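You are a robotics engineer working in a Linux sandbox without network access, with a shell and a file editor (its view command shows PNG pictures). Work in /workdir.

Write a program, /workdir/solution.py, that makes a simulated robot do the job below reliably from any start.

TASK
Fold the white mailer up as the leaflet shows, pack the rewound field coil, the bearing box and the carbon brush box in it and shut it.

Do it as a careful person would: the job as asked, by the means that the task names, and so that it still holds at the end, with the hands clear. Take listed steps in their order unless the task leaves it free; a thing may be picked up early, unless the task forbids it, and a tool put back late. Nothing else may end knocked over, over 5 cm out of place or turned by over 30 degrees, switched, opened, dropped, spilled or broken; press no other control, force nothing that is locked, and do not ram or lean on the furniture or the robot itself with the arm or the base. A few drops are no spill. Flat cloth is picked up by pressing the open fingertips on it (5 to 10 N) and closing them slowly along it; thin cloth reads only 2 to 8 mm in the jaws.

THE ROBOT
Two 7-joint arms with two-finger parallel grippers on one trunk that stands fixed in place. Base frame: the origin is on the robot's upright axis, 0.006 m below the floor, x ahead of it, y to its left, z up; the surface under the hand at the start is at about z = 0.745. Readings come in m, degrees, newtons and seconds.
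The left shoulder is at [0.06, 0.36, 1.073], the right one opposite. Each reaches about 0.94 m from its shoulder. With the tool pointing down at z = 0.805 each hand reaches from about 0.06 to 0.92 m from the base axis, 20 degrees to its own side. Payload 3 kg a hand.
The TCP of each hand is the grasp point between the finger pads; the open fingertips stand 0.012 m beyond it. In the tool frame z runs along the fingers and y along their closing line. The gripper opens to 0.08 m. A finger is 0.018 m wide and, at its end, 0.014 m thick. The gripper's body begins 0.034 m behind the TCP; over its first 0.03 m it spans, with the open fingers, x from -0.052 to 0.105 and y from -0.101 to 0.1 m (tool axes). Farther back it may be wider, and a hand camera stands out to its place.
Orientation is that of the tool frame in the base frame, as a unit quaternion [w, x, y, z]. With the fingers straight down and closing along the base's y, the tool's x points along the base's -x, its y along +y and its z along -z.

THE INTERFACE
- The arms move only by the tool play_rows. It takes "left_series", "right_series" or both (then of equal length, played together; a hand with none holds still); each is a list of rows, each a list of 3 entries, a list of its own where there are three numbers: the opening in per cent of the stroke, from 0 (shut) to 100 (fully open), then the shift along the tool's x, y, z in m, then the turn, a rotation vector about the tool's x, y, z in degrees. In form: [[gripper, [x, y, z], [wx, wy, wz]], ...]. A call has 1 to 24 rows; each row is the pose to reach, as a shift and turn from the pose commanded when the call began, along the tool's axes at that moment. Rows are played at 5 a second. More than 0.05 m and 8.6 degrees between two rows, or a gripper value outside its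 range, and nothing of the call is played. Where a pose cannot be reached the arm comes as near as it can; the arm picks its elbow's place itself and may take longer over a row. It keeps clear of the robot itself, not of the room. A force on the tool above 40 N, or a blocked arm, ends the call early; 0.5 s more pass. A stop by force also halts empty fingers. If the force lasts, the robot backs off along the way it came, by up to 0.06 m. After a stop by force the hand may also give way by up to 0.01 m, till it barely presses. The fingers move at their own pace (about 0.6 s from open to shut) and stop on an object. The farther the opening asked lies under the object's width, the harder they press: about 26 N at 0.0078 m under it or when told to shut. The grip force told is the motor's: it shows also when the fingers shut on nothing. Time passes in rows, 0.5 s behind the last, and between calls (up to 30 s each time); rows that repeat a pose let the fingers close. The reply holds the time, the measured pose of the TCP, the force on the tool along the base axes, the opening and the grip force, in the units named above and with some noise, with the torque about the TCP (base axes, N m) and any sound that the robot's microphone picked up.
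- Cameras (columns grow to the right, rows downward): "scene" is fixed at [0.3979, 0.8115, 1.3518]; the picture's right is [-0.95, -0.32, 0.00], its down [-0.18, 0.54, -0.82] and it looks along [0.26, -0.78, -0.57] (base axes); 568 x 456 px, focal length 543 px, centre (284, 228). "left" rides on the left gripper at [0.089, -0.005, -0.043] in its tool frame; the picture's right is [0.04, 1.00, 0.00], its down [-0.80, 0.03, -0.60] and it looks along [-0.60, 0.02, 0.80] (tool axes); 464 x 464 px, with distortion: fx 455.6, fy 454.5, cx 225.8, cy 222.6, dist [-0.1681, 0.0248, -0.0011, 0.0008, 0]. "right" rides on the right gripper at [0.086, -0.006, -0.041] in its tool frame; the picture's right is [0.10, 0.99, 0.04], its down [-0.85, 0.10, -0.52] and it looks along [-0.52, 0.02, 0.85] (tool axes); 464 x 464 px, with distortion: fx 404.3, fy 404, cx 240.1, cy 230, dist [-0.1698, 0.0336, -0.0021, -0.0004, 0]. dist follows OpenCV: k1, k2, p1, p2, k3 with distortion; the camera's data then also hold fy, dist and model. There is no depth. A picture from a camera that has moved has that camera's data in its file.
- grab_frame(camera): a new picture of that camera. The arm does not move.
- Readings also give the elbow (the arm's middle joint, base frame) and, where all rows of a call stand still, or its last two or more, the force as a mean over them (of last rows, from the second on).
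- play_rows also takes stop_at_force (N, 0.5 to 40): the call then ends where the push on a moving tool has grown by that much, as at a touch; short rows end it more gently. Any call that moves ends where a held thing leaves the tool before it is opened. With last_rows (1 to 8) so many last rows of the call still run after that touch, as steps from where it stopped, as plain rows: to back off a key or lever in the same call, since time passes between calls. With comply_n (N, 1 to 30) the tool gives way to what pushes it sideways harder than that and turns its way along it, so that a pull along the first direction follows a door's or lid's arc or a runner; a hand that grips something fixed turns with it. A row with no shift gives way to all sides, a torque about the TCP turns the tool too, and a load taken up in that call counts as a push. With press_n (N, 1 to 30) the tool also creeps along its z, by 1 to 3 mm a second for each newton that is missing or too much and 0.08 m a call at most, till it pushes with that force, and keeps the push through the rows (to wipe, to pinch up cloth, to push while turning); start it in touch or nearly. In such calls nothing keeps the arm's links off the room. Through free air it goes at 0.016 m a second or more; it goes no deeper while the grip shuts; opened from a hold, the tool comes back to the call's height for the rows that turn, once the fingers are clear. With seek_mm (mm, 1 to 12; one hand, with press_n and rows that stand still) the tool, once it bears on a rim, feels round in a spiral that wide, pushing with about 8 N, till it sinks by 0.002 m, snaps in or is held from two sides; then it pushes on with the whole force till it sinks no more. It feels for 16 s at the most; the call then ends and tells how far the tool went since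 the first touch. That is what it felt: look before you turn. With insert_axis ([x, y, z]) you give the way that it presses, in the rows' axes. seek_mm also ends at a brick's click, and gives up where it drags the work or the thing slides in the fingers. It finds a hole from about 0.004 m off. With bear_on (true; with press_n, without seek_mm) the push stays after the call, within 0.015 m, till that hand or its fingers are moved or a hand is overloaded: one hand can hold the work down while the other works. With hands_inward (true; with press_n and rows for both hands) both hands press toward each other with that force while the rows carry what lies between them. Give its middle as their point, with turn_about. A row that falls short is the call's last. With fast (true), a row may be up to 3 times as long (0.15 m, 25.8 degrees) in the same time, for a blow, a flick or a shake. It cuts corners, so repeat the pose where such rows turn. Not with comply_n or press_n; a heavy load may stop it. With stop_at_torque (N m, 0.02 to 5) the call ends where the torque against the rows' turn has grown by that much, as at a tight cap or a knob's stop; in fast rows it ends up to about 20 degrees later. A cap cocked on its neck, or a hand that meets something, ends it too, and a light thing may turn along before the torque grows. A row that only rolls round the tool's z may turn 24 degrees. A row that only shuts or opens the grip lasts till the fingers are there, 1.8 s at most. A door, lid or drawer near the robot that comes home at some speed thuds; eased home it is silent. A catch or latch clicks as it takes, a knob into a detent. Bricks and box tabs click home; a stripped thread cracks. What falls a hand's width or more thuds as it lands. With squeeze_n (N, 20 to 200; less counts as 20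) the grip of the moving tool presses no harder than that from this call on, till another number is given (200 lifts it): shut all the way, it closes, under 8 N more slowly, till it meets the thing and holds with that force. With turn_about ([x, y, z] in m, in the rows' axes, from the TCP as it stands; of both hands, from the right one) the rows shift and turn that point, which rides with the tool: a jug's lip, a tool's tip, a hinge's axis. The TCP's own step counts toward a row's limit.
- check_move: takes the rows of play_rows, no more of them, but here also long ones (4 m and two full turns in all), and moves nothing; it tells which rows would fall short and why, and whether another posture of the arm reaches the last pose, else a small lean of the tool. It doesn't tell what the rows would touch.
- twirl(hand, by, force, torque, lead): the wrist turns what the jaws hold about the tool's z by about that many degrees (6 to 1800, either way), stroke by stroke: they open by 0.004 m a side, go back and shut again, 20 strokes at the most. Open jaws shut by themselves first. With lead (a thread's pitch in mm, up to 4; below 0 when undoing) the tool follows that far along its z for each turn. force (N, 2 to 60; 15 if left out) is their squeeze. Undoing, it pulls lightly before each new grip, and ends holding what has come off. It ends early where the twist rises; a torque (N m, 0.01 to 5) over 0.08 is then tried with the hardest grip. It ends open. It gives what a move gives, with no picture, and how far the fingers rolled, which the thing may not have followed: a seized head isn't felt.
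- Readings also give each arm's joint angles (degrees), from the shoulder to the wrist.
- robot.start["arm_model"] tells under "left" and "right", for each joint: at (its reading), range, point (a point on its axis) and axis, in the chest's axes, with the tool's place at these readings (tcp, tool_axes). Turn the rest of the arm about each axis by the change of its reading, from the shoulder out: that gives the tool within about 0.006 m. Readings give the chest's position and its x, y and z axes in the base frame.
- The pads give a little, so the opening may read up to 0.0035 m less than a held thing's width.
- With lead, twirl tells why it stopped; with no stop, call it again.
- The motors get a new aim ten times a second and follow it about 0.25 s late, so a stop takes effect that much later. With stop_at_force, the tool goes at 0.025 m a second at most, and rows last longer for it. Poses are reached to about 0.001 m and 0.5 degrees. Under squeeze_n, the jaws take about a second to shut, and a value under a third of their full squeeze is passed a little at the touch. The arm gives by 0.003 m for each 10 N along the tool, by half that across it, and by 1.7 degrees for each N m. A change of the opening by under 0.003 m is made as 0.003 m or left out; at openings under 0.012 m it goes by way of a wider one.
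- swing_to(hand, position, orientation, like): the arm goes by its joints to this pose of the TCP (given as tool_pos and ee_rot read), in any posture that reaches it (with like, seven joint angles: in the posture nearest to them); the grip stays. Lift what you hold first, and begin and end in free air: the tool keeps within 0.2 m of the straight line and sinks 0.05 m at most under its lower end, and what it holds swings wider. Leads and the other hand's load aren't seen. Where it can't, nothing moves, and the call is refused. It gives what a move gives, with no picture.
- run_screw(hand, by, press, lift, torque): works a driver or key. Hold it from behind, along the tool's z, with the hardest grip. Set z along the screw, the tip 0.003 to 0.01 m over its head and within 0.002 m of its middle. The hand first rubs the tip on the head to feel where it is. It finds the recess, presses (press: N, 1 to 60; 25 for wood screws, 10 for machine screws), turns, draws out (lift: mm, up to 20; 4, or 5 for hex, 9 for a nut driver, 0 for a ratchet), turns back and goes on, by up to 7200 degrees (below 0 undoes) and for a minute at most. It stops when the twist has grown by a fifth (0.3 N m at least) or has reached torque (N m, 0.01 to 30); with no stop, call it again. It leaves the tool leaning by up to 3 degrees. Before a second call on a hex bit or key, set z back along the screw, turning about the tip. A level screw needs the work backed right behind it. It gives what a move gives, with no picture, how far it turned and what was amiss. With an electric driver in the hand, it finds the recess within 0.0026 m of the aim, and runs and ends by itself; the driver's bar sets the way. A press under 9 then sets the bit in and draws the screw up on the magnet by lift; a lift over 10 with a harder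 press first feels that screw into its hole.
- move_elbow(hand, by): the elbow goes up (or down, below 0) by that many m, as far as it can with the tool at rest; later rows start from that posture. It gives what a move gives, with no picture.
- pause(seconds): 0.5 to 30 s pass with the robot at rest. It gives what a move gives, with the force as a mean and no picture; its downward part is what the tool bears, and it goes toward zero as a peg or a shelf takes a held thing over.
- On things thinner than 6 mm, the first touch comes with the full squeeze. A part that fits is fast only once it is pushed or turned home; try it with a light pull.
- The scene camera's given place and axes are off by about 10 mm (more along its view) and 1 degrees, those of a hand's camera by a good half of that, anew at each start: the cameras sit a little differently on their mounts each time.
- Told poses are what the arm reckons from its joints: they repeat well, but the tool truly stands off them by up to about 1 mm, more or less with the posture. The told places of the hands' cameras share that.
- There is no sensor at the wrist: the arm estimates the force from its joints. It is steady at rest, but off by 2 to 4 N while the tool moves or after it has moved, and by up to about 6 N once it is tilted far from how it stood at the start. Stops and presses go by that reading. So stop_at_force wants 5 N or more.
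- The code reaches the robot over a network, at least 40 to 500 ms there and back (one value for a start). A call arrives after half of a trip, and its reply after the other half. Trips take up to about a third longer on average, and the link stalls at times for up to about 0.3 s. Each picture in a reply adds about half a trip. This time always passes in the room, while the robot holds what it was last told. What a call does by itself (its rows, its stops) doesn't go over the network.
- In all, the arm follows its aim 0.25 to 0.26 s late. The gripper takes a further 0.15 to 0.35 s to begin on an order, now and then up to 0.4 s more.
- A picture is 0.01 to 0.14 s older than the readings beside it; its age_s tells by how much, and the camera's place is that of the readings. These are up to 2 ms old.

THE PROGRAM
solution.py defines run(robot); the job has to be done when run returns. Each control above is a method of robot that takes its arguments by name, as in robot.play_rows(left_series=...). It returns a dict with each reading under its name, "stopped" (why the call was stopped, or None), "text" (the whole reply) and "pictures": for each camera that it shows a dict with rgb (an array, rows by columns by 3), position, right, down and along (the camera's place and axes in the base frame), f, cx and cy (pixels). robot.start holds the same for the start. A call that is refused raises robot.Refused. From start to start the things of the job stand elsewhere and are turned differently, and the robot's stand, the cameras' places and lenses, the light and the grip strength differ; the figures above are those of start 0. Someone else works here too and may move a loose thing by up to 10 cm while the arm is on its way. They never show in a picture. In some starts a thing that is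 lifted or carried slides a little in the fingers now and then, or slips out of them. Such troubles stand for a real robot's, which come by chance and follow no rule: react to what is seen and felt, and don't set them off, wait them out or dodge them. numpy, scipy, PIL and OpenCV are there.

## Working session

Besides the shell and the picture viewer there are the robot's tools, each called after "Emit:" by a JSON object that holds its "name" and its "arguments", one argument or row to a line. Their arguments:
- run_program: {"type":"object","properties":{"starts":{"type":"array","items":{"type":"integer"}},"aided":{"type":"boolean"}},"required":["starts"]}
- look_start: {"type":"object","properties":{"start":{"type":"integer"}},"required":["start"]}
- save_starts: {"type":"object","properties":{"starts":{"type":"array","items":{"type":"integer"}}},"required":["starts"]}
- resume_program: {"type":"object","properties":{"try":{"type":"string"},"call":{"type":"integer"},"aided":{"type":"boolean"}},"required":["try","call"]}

Start 0 reads:
time_s: 0.0
left_tool_pos: [0.5738, 0.261, 1.038]
left_ee_rot: [-0.001, 0.001, 1.0, 0.001]
left_wrist_force: [0.0, 0.0, 0.0]
left_ft_torque: [0.0, 0.0, 0.0]
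left_gripper_width: 0.0801
left_gripper_force: 0.1
left_joint angles: [8.0, -2.1, 2.9, 126.1, 0.1, 56.0, 10.8]
left_elbow: [0.13, 0.346, 1.392]
right_tool_pos: [0.506, -0.1699, 0.9839]
right_ee_rot: [0.0, 0.0, 1.0, 0.0]
right_wrist_force: [0.0, 0.0, 0.0]
right_ft_torque: [0.0, 0.0, 0.0]
right_gripper_width: 0.0801
right_gripper_force: 0.1
right_joint angles: [18.3, -4.0, 4.8, 137.2, 0.5, 46.8, 22.8]
right_elbow: [0.1148, -0.3351, 1.394]
chest position: [0.0, 0.0003, 1.073]
chest axes: [[1.0, -0.0001, 0.0], [0.0001, 1.0, 0.0], [0.0, 0.0, 1.0]]
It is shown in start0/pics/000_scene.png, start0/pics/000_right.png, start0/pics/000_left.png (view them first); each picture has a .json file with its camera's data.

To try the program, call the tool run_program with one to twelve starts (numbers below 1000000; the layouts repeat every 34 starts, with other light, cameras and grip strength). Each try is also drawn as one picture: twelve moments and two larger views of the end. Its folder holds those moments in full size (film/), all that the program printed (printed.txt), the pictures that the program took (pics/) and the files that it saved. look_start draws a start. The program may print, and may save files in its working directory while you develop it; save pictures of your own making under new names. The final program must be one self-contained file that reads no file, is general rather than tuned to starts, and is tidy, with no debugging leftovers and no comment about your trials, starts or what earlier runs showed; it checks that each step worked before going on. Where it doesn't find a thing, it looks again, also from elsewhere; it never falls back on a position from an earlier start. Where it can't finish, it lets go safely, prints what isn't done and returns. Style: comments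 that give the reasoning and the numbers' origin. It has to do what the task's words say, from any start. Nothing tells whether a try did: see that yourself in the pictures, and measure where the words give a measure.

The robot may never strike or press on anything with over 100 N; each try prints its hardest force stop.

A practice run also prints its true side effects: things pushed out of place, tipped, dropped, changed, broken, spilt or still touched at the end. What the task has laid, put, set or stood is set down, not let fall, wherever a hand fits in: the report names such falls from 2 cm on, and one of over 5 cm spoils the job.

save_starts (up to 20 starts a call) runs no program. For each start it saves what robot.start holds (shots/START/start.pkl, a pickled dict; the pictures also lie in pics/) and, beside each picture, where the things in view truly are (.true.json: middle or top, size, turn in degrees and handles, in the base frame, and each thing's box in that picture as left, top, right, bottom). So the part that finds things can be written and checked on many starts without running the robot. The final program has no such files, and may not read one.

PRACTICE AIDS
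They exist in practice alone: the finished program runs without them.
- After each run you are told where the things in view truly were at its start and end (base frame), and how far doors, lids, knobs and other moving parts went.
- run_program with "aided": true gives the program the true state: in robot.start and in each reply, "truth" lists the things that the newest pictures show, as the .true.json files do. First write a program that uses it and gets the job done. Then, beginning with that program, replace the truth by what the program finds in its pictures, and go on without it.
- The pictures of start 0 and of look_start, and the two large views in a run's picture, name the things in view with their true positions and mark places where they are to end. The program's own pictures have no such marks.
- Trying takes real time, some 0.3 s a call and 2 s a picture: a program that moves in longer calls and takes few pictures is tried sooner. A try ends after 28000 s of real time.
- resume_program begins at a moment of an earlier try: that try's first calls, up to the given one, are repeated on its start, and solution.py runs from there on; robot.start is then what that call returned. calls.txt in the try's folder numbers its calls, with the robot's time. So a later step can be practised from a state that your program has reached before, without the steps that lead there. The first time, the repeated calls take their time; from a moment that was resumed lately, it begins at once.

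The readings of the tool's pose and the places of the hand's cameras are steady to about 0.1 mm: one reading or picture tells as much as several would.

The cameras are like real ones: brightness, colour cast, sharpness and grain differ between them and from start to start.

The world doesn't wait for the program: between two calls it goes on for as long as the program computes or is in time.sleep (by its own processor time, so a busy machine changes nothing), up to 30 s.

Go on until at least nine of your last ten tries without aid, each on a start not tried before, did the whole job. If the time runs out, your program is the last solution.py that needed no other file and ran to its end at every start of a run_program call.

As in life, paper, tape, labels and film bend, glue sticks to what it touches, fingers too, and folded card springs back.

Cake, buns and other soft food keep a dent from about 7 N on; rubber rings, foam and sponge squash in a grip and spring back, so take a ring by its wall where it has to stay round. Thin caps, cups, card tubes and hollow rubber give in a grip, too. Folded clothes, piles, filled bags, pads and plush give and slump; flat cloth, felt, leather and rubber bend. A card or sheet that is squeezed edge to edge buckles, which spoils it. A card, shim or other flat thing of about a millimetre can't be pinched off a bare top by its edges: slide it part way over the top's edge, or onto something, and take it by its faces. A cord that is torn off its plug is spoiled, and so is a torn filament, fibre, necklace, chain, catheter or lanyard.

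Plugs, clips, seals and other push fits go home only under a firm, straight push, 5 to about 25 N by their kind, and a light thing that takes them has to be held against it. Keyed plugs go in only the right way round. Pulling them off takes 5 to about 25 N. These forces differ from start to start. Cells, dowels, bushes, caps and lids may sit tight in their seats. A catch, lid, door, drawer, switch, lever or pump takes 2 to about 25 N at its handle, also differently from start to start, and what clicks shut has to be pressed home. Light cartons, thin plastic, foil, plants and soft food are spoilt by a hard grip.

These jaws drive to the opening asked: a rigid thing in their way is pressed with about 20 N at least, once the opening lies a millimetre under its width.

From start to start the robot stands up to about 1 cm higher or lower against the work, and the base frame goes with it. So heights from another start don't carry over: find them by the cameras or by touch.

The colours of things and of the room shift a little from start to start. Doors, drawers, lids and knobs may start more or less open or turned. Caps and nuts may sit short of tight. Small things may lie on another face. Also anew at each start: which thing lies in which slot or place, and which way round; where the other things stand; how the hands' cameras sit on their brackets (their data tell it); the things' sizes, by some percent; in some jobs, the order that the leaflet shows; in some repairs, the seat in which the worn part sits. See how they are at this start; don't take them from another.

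```bash
cd /workdir && ls -laR . | head -50 && cat start0/pics/*.json; nproc; free -g; python3 -c "import cv2,scipy,numpy;print(cv2.__version__,scipy.__version__,numpy.__version__)"; pip list 2>/dev/null
```

```text
.:
total 16
drwxr-xr-x  4 agent agent 4096 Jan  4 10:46 .
drwxr-xr-x 22 root  root  4096 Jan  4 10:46 ..
drwxr-xr-x  2 agent agent 4096 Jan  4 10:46 pics
drwxr-xr-x  3 agent agent 4096 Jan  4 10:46 start0

./pics:
total 8
drwxr-xr-x 2 agent agent 4096 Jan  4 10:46 .
drwxr-xr-x 4 agent agent 4096 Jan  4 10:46 ..

./start0:
total 12
drwxr-xr-x 3 agent agent 4096 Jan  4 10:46 .
drwxr-xr-x 4 agent agent 4096 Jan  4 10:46 ..
drwxr-xr-x 2 agent agent 4096 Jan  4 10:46 pics

./start0/pics:
total 936
drwxr-xr-x 2 agent agent   4096 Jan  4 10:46 .
drwxr-xr-x 3 agent agent   4096 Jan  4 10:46 ..
-rw-r--r-- 1 agent agent    277 Jan  1  1970 000_left.json
-rw-r--r-- 1 agent agent 301696 Jan  1  1970 000_left.png
-rw-r--r-- 1 agent agent    278 Jan  1  1970 000_right.json
-rw-r--r-- 1 agent agent 235815 Jan  1  1970 000_right.png
-rw-r--r-- 1 agent agent    198 Jan  1  1970 000_scene.json
-rw-r--r-- 1 agent agent 396014 Jan  1  1970 000_scene.png
{"position": [0.4848, 0.2558, 1.0815], "right": [-0.0354, 0.9994, -0.0022], "down": [0.8002, 0.0297, 0.599], "along": [0.5987, 0.0195, -0.8007], "f": 455.6, "cx": 225.8, "cy": 222.6, "fy": 454.5, "dist": [-0.1681, 0.0248, -0.0011, 0.0008, 0], "model": "radial", "age_s": 0.028}{"position": [0.4203, -0.1754, 1.0255], "right": [-0.0958, 0.9947, -0.0383], "down": [0.8477, 0.1016, 0.5205], "along": [0.5216, 0.0174, -0.853], "f": 404.3, "cx": 240.1, "cy": 230.0, "fy": 404.0, "dist": [-0.1698, 0.0336, -0.0021, -0.0004, 0], "model": "radial", "age_s": 0.04}{"position": [0.3979, 0.8115, 1.3518], "right": [-0.9479, -0.3185, 0.0], "down":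 [-0.1822, 0.5423, -0.8202], "along": [0.2613, -0.7775, -0.5721], "f": 543.3, "cx": 284.0, "cy": 228.0, "age_s": 0.03}2
               total        used        free      shared  buff/cache   available
Mem:               3           0           3           0           0           3
Swap:              0           0           0
4.12.0 1.16.1 2.3.5
```

View /workdir/start0/pics/000_scene.png

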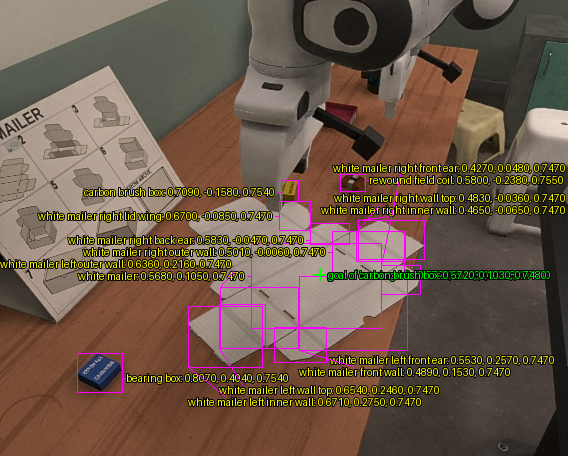

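View /workdir/start0/pics/000_right.png

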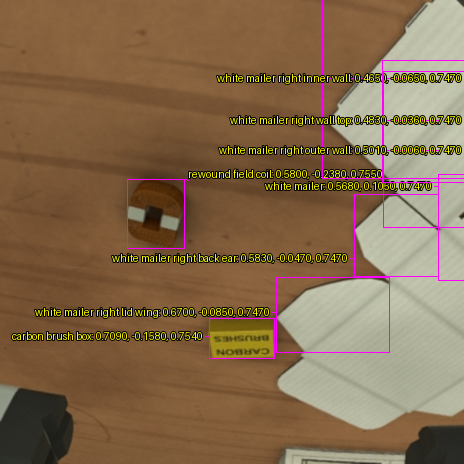

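View /workdir/start0/pics/000_left.png

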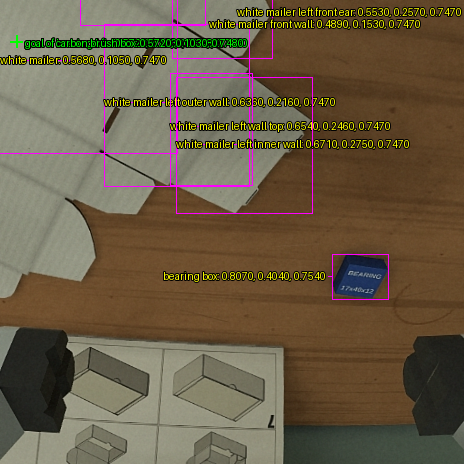

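Emit:
{"name": "save_starts", "arguments": {
  "starts": [0,1,2,3,4,5,6,7,8,9,10,11,12,13,14,15,16,17,18,19]
}}

```text
shots/0: start.pkl, pics/000_scene.true.json, pics/000_right.true.json, pics/000_left.true.json
shots/1: start.pkl, pics/000_scene.true.json, pics/000_right.true.json, pics/000_left.true.json
shots/2: start.pkl, pics/000_scene.true.json, pics/000_right.true.json, pics/000_left.true.json
shots/3: start.pkl, pics/000_scene.true.json, pics/000_right.true.json, pics/000_left.true.json
shots/4: start.pkl, pics/000_scene.true.json, pics/000_right.true.json, pics/000_left.true.json
shots/5: start.pkl, pics/000_scene.true.json, pics/000_right.true.json, pics/000_left.true.json
shots/6: start.pkl, pics/000_scene.true.json, pics/000_right.true.json, pics/000_left.true.json
shots/7: start.pkl, pics/000_scene.true.json, pics/000_right.true.json, pics/000_left.true.json
shots/8: start.pkl, pics/000_scene.true.json, pics/000_right.true.json, pics/000_left.true.json
shots/9: start.pkl, pics/000_scene.true.json, pics/000_right.true.json, pics/000_left.true.json
shots/10: start.pkl, pics/000_scene.true.json, pics/000_right.true.json, pics/000_left.true.json
shots/11: start.pkl, pics/000_scene.true.json, pics/000_right.true.json, pics/000_left.true.json
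shots/12: start.pkl, pics/000_scene.true.json, pics/000_right.true.json, pics/000_left.true.json
shots/13: start.pkl, pics/000_scene.true.json, pics/000_right.true.json, pics/000_left.true.json
shots/14: start.pkl, pics/000_scene.true.json, pics/000_right.true.json, pics/000_left.true.json
shots/15: start.pkl, pics/000_scene.true.json, pics/000_right.true.json, pics/000_left.true.json
shots/16: start.pkl, pics/000_scene.true.json, pics/000_right.true.json, pics/000_left.true.json
shots/17: start.pkl, pics/000_scene.true.json, pics/000_right.true.json, pics/000_left.true.json
shots/18: start.pkl, pics/000_scene.true.json, pics/000_right.true.json, pics/000_left.true.json
shots/19: start.pkl, pics/000_scene.true.json, pics/000_right.true.json, pics/000_left.true.json
```

Emit:
{"name": "save_starts", "arguments": {
  "starts": [20,21,22,23]
}}

```text
shots/20: start.pkl, pics/000_scene.true.json, pics/000_right.true.json, pics/000_left.true.json
shots/21: start.pkl, pics/000_scene.true.json, pics/000_right.true.json, pics/000_left.true.json
shots/22: start.pkl, pics/000_scene.true.json, pics/000_right.true.json, pics/000_left.true.json
shots/23: start.pkl, pics/000_scene.true.json, pics/000_right.true.json, pics/000_left.true.json
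```

```bash
cd /workdir && ls shots/0/pics; cat shots/0/pics/000_scene.true.json; echo; cat shots/0/pics/000_right.true.json | head -c 3000; python3 -c "
import pickle
d=pickle.load(open('shots/0/start.pkl','rb'))
for k,v in d.items():
    if k=='pictures':
        for c,p in v.items(): print(c,{a:(b.shape if a=='rgb' else b) for a,b in p.items()})
    else: print(k,v)
"
```

```text
000_left.json
000_left.png
000_left.true.json
000_right.json
000_right.png
000_right.true.json
000_scene.json
000_scene.png
000_scene.true.json
{"time_s": 0.0, "things": [{"name": "white mailer", "centre": [0.568, 0.105, 0.747], "size": [0.196, 0.123, 0.003], "yaw": -121.0, "tilt": 0, "foot_top_z": [0.745, 0.748], "box": [251, 243, 381, 328]}, {"name": "rewound field coil", "centre": [0.58, -0.238, 0.755], "size": [0.046, 0.039, 0.019], "yaw": 170.0, "tilt": 0, "foot_top_z": [0.745, 0.764], "box": [340, 174, 365, 191]}, {"name": "white mailer inside", "top": [0.572, 0.103, 0.748], "size": [0.152, 0.096], "yaw": -121.0}, {"name": "bearing box", "centre": [0.807, 0.404, 0.754], "size": [0.043, 0.043, 0.016], "yaw": 81.0, "tilt": 0, "foot_top_z": [0.745, 0.762], "box": [77, 353, 122, 392]}, {"name": "carbon brush box", "centre": [0.709, -0.158, 0.754], "size": [0.06, 0.037, 0.017], "yaw": -80.0, "tilt": 0, "foot_top_z": [0.745, 0.762], "box": [281, 180, 298, 201]}, {"name": "white mailer right inner wall", "centre": [0.465, -0.065, 0.747], "handles": [[0.453, -0.085, 0.747]], "moves": "turns", "axis": [-0.86, 0.52, 0.0], "pivot": [0.481, -0.039, 0.747], "now": 0.0, "shut_open": [90.0, 0.0], "box": [358, 220, 424, 259]}, {"name": "white mailer right wall top", "centre": [0.483, -0.036, 0.747], "moves": "turns", "axis": [-0.86, 0.52, 0.0], "pivot": [0.485, -0.033, 0.747], "now": 0.0, "shut_open":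 [90.0, 0.0], "box": [356, 231, 405, 261]}, {"name": "white mailer right back ear", "centre": [0.583, -0.047, 0.747], "handles": [[0.569, -0.064, 0.747]], "moves": "turns", "axis": [-0.86, 0.52, 0.0], "pivot": [0.599, -0.025, 0.747], "now": 0.0, "shut_open": [90.0, 0.0], "box": [310, 223, 349, 244]}, {"name": "white mailer right outer wall", "centre": [0.501, -0.006, 0.747], "moves": "turns", "axis": [-0.86, 0.52, 0.0], "pivot": [0.517, 0.021, 0.747], "now": 0.0, "shut_open": [90.0, 0.0], "box": [332, 231, 404, 276]}, {"name": "white mailer left front ear", "centre": [0.553, 0.257, 0.747], "handles": [[0.568, 0.274, 0.747]], "moves": "turns", "axis": [0.86, -0.52, 0.0], "pivot": [0.537, 0.235, 0.747], "now": -0.0, "shut_open": [90.0, 0.0], "box": [274, 327, 326, 362]}, {"name": "white mailer right lid wing", "centre": [0.67, -0.085, 0.747], "handles": [[0.669, -0.111, 0.747]], "moves": "turns", "axis": [-0.86, 0.52, 0.0], "pivot": [0.68, -0.064, 0.747], "now": 0.0, "shut_open": [90.0, 0.0], "box": [279, 201, 310, 230]}, {"name": "white mailer left outer wall", "centre": [0.636, 0.216, 0.747], "moves": "turns", "axis": [0.86, -0.52, 0.0], "pivot": [0.619, 0.189, 0.747], "now": 0.0, "shut_open": [90.0, 0.0], "box": [220, 287, 298, 348]}, {"name": "white mailer left wall top", "centre": [0.654, 0.246, 0.747], "moves": "turns", "axis": [0.86, -0.52, 0.0], "pivot": [0.652, 0.243, 0.747], "now": 0.0, "shut_open": [90.0, 0.0], "box": [219, 304, 265, 348]}, {"name": "white mailer left inner wall", "centre": [0.671, 0.275, 0.747], "handles": [[0.683, 0.295, 0.747]], "moves": "turns", "axis": [0.86, -0.52, 0.0], "pivot": [0.655, 0.249, 0.747], "now": 0.0, "shut_open": [90.0, 0.0], "box": [188, 306, 262, 367]}, {"name": "white mailer front wall", "centre": [0.489, 0.153, 0.747], "moves":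 "turns", "axis": [0.52, 0.86, 0.0], "pivot": [0.516, 0.137, 0.747], "now": 0.0, "shut_open": [90.0, 0.0], "box": [299, 276, 407, 350]}, {"name": "white mailer right front ear", "centre": [0.427, 0.048, 0.747], "handles": [[0.419, 0.027, 0.747]], "moves": "turns", "axis": [-0.86, 0.52, 0.0], "pivot": [0.439, 0.072, 0.747], "now": -0.0, "shut_open": [90.0, 0.0], "box": [381, 265, 420, 294]}]}
{"time_s": 0.0, "things": [{"name": "white mailer", "centre": [0.568, 0.105, 0.747], "size": [0.196, 0.123, 0.003], "yaw": -121.0, "tilt": 0, "foot_top_z": [0.745, 0.748], "box": [438, 174, 497, 280]}, {"name": "rewound field coil", "centre": [0.58, -0.238, 0.755], "size": [0.046, 0.039, 0.019], "yaw": 170.0, "tilt": 0, "foot_top_z": [0.745, 0.764], "box": [127, 179, 184, 248]}, {"name": "white mailer inside", "top": [0.572, 0.103, 0.748], "size": [0.152, 0.096], "yaw": -121.0}, {"name": "bearing box", "centre": [0.807, 0.404, 0.754], "size": [0.043, 0.043, 0.016], "yaw": 81.0, "tilt": 0, "foot_top_z": [0.745, 0.762]}, {"name": "carbon brush box", "centre": [0.709, -0.158, 0.754], "size": [0.06, 0.037, 0.017], "yaw": -80.0, "tilt": 0, "foot_top_z": [0.745, 0.762], "box": [209, 318, 274, 358]}, {"name": "white mailer right inner wall", "centre": [0.465, -0.065, 0.747], "handles": [[0.453, -0.085, 0.747]], "moves": "turns", "axis": [-0.86, 0.52, 0.0], "pivot": [0.481, -0.039, 0.747], "now": 0.0, "shut_open": [90.0, 0.0], "box": [322, -21, 497, 178]}, {"name": "white mailer right wall top", "centre": [0.483, -0.036, 0.747], "moves": "turns", "axis": [-0.86, 0.52, 0.0], "pivot": [0.485, -0.033, 0.747], "now": 0.0, "shut_open": [90.0, 0.0], "box": [382, 60, 497, 182]}, {"name": "white mailer right back ear", "centre": [0.583, -0.047, 0.747], "handles": [[0.569, -0.064, 0.747]], "moves": "turns",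 "axis": [-0.86, 0.52, 0.0], "pivot": [0.599, -0.025, 0.747], "now": 0.0, "shut_open": [90.0, 0.0], "box": [354, 194, 438, 276]}, {"name": "white mailer right outer wall", "centre": [0.501, -0.006, 0.747], "moves": "turns", "axis": [-0.86, 0.52, 0.0], "pivot": [0.517, 0.021, 0.747], "now": 0.0, "shut_open": [90.0, 0.0], "box": [383, 71, 498, 227]}, {"name": "white mailer left front ear", "centre": [0.553, 0.257, 0.747], "handles": [[0.568, 0.274, 0.747]], "moves": "turns", "axis": [0.86, -0.52, 0.0], "pivot": [0.537, 0.235, 0.747], "now": -0.0, "shut_open": [90.0, 0.0]}, {"name": "white mailer right lid wing", "centre": [0.67, -0.085, 0.747], "handles": [[0.669, -0.111, 0.747]], "moves": "turns", "axis": [-0.86, 0.52, 0.0], "pivot": [0.68, -0.064, 0.747], "now": 0.0, "shut_open": [90.0, 0.0], "box": [276, 277, 389, 352]}, {"name": "white mailer left outer wall", "centre": [0.636, 0.216, 0.747], "moves": "turns", "axis": [0.86, -0.52, 0.0], "pivot": [0.619, 0.189, 0.747], "now": 0.0, "shut_open": [90.0, 0.0]}, {"name": "white mailer left wall top", "centre": [0.654, 0.246, 0.747], "moves": "turns", "axis": [0.86, -0.52, 0.0], "pivot": [0.652, 0.243, 0.747], "now": 0.0, "shut_open": [90.0, 0.0]}, {"name": "white mailer left inner wall", "centre": [0.671, 0.275, 0.747], "handles": [[0.683, 0.295, 0.747]], "moves": "turns", "axis": [0.86, -0.52, 0.0], "pivot": [0.655, 0.249, 0.747], "now": 0.0, "shut_open": [90.0, 0.0]}, {"name": "white mailer front wall", "centre": [0.489, 0.153, 0.747], "moves": "turns", "axis": [0.52, 0.86, 0.0], "pivot": [0.516, 0.137, 0.747], stopped None
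text time_s: 0.0
left_tool_pos: [0.5738, 0.261, 1.038]
left_ee_rot: [-0.001, 0.001, 1.0, 0.001]
left_wrist_force: [0.0, 0.0, 0.0]
left_ft_torque: [0.0, 0.0, 0.0]
left_gripper_width: 0.0801
left_gripper_force: 0.1
left_joint angles: [8.0, -2.1, 2.9, 126.1, 0.1, 56.0, 10.8]
left_elbow: [0.13, 0.346, 1.392]
right_tool_pos: [0.506, -0.1699, 0.9839]
right_ee_rot: [0.0, 0.0, 1.0, 0.0]
right_wrist_force: [0.0, 0.0, 0.0]
right_ft_torque: [0.0, 0.0, 0.0]
right_gripper_width: 0.0801
right_gripper_force: 0.1
right_joint angles: [18.3, -4.0, 4.8, 137.2, 0.5, 46.8, 22.8]
right_elbow: [0.1148, -0.3351, 1.394]
chest position: [0.0, 0.0003, 1.073]
chest axes: [[1.0, -0.0001, 0.0], [0.0001, 1.0, 0.0], [0.0, 0.0, 1.0]]
time_s 0.0
left_tool_pos [0.5738, 0.261, 1.038]
left_ee_rot [-0.001, 0.001, 1.0, 0.001]
left_wrist_force [0.0, 0.0, 0.0]
left_ft_torque [0.0, 0.0, 0.0]
left_gripper_width 0.0801
left_gripper_force 0.1
left_joint angles [8.0, -2.1, 2.9, 126.1, 0.1, 56.0, 10.8]
left_elbow [0.13, 0.346, 1.392]
right_tool_pos [0.506, -0.1699, 0.9839]
right_ee_rot [0.0, 0.0, 1.0, 0.0]
right_wrist_force [0.0, 0.0, 0.0]
right_ft_torque [0.0, 0.0, 0.0]
right_gripper_width 0.0801
right_gripper_force 0.1
right_joint angles [18.3, -4.0, 4.8, 137.2, 0.5, 46.8, 22.8]
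right_elbow [0.1148, -0.3351, 1.394]
chest position [0.0, 0.0003, 1.073]
chest axes [[1.0, -0.0001, 0.0], [0.0001, 1.0, 0.0], [0.0, 0.0, 1.0]]
scene {'position': array([0.3979, 0.8115, 1.3518]), 'right': array([-0.9479, -0.3185,  0.    ]), 'down': array([-0.1822,  0.5423, -0.8202]), 'along': array([ 0.2613, -0.7775, -0.5721]), 'f': 543.3, 'cx': 284.0, 'cy': 228.0, 'age_s': 0.03, 'rgb': (456, 568, 3)}
right {'position': array([ 0.4203, -0.1754,  1.0255]), 'right': array([-0.0958,  0.9947, -0.0383]), 'down': array([0.8477, 0.1016, 0.5205]), 'along': array([ 0.5216,  0.0174, -0.853 ]), 'f': 404.3, 'cx': 240.1, 'cy': 230.0, 'fy': 404.0, 'dist': array([-0.1698,  0.0336, -0.0021, -0.0004,  0.    ]), 'model': 'radial', 'age_s': 0.04, 'rgb': (464, 464, 3)}
left {'position': array([0.4848, 0.2558, 1.0815]), 'right': array([-0.0354,  0.9994, -0.0022]), 'down': array([0.8002, 0.0297, 0.599 ]), 'along': array([ 0.5987,  0.0195, -0.8007]), 'f': 455.6, 'cx': 225.8, 'cy': 222.6, 'fy': 454.5, 'dist': array([-0.1681,  0.0248, -0.0011,  0.0008,  0.    ]), 'model': 'radial', 'age_s': 0.028, 'rgb': (464, 464, 3)}
arm_model {'left': {'at': [8.01, -2.06, 2.88, 126.1, 0.06, 56.02, 10.81], 'range': [[-164.0, 164.0], [-99.0, 99.0], [-164.0, 164.0], [6.0, 174.0], [-164.0, 164.0], [-33.0, 179.0], [-209.0, 119.0]], 'point': [[0.06, 0.36, 0.0], [0.06, 0.36, 0.0], [0.0488, 0.3616, 0.3158], [0.1297, 0.346, 0.3188], [0.4876, 0.2774, 0.1721], [0.4876, 0.2774, 0.1721], [0.5739, 0.261, 0.065]], 'axis': [[0.0, 0.0, -1.0], [0.1394, 0.9902, 0.0], [0.0355, -0.005, -0.9994], [0.1889, 0.982, 0.0018], [-0.8139, 0.1555, 0.5598], [0.1883, 0.9821, 0.001], [0.0009, -0.0011, 1.0]], 'slides': [False, False, False, False, False, False, False], 'tcp': [0.5738, 0.2611, -0.035], 'tool_axes': [[-1.0, 0.0008, 0.0009], [0.0008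, 1.0, 0.0011], [-0.0009, 0.0011, -1.0]]}, 'right': {'at': [18.34, -3.95, 4.75, 137.15, 0.46, 46.78, 22.75], 'range': [[-164.0, 164.0], [-99.0, 99.0], [-164.0, 164.0], [6.0, 174.0], [-164.0, 164.0], [-33.0, 179.0], [-209.0, 119.0]], 'point': [[0.06, -0.36, 0.0], [0.06, -0.36, 0.0], [0.0393, -0.3669, 0.3152], [0.115, -0.3346, 0.3209], [0.4249, -0.2038, 0.1181], [0.4249, -0.2038, 0.1181], [0.5061, -0.1697, 0.0111]], 'axis': [[0.0, 0.0, 1.0], [-0.3146, 0.9492, 0.0], [-0.0655, -0.0217, 0.9976], [-0.3919, 0.92, -0.0057], [0.672, 0.2821, -0.6847], [-0.3869, 0.9221, 0.0001], [0.0001, 0.0001, -1.0]], 'slides': [False, False, False, False, False, False, False], 'tcp': [0.5061, -0.1697, -0.0889], 'tool_axes': [[-1.0, -0.0002, -0.0001], [-0.0002, 1.0, 0.0001], [0.0001, 0.0001, -1.0]]}}
```

```bash
cd /workdir && mkdir -p tmp && python3 -c "
import cv2,numpy as np
for g in range(2):
    ims=[cv2.imread(f'shots/{i}/pics/000_scene.png') for i in range(g*12,g*12+12)]
    print([i.shape for i in ims])
    ims=[cv2.resize(i,(568,456)) for i in ims]
    for k,i in enumerate(ims): cv2.putText(i,str(g*12+k),(5,25),0,1,(0,255,255),2)
    cv2.imwrite(f'tmp/m{g}.png',np.vstack([np.hstack(ims[r*3:r*3+3]) for r in range(4)]))
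"
```

```text
[(456, 568, 3), (456, 568, 3), (456, 568, 3), (456, 568, 3), (456, 568, 3), (456, 568, 3), (456, 568, 3), (456, 568, 3), (456, 568, 3), (456, 568, 3), (456, 568, 3), (456, 568, 3)]
[(456, 568, 3), (456, 568, 3), (456, 568, 3), (456, 568, 3), (456, 568, 3), (456, 568, 3), (456, 568, 3), (456, 568, 3), (456, 568, 3), (456, 568, 3), (456, 568, 3), (456, 568, 3)]
```

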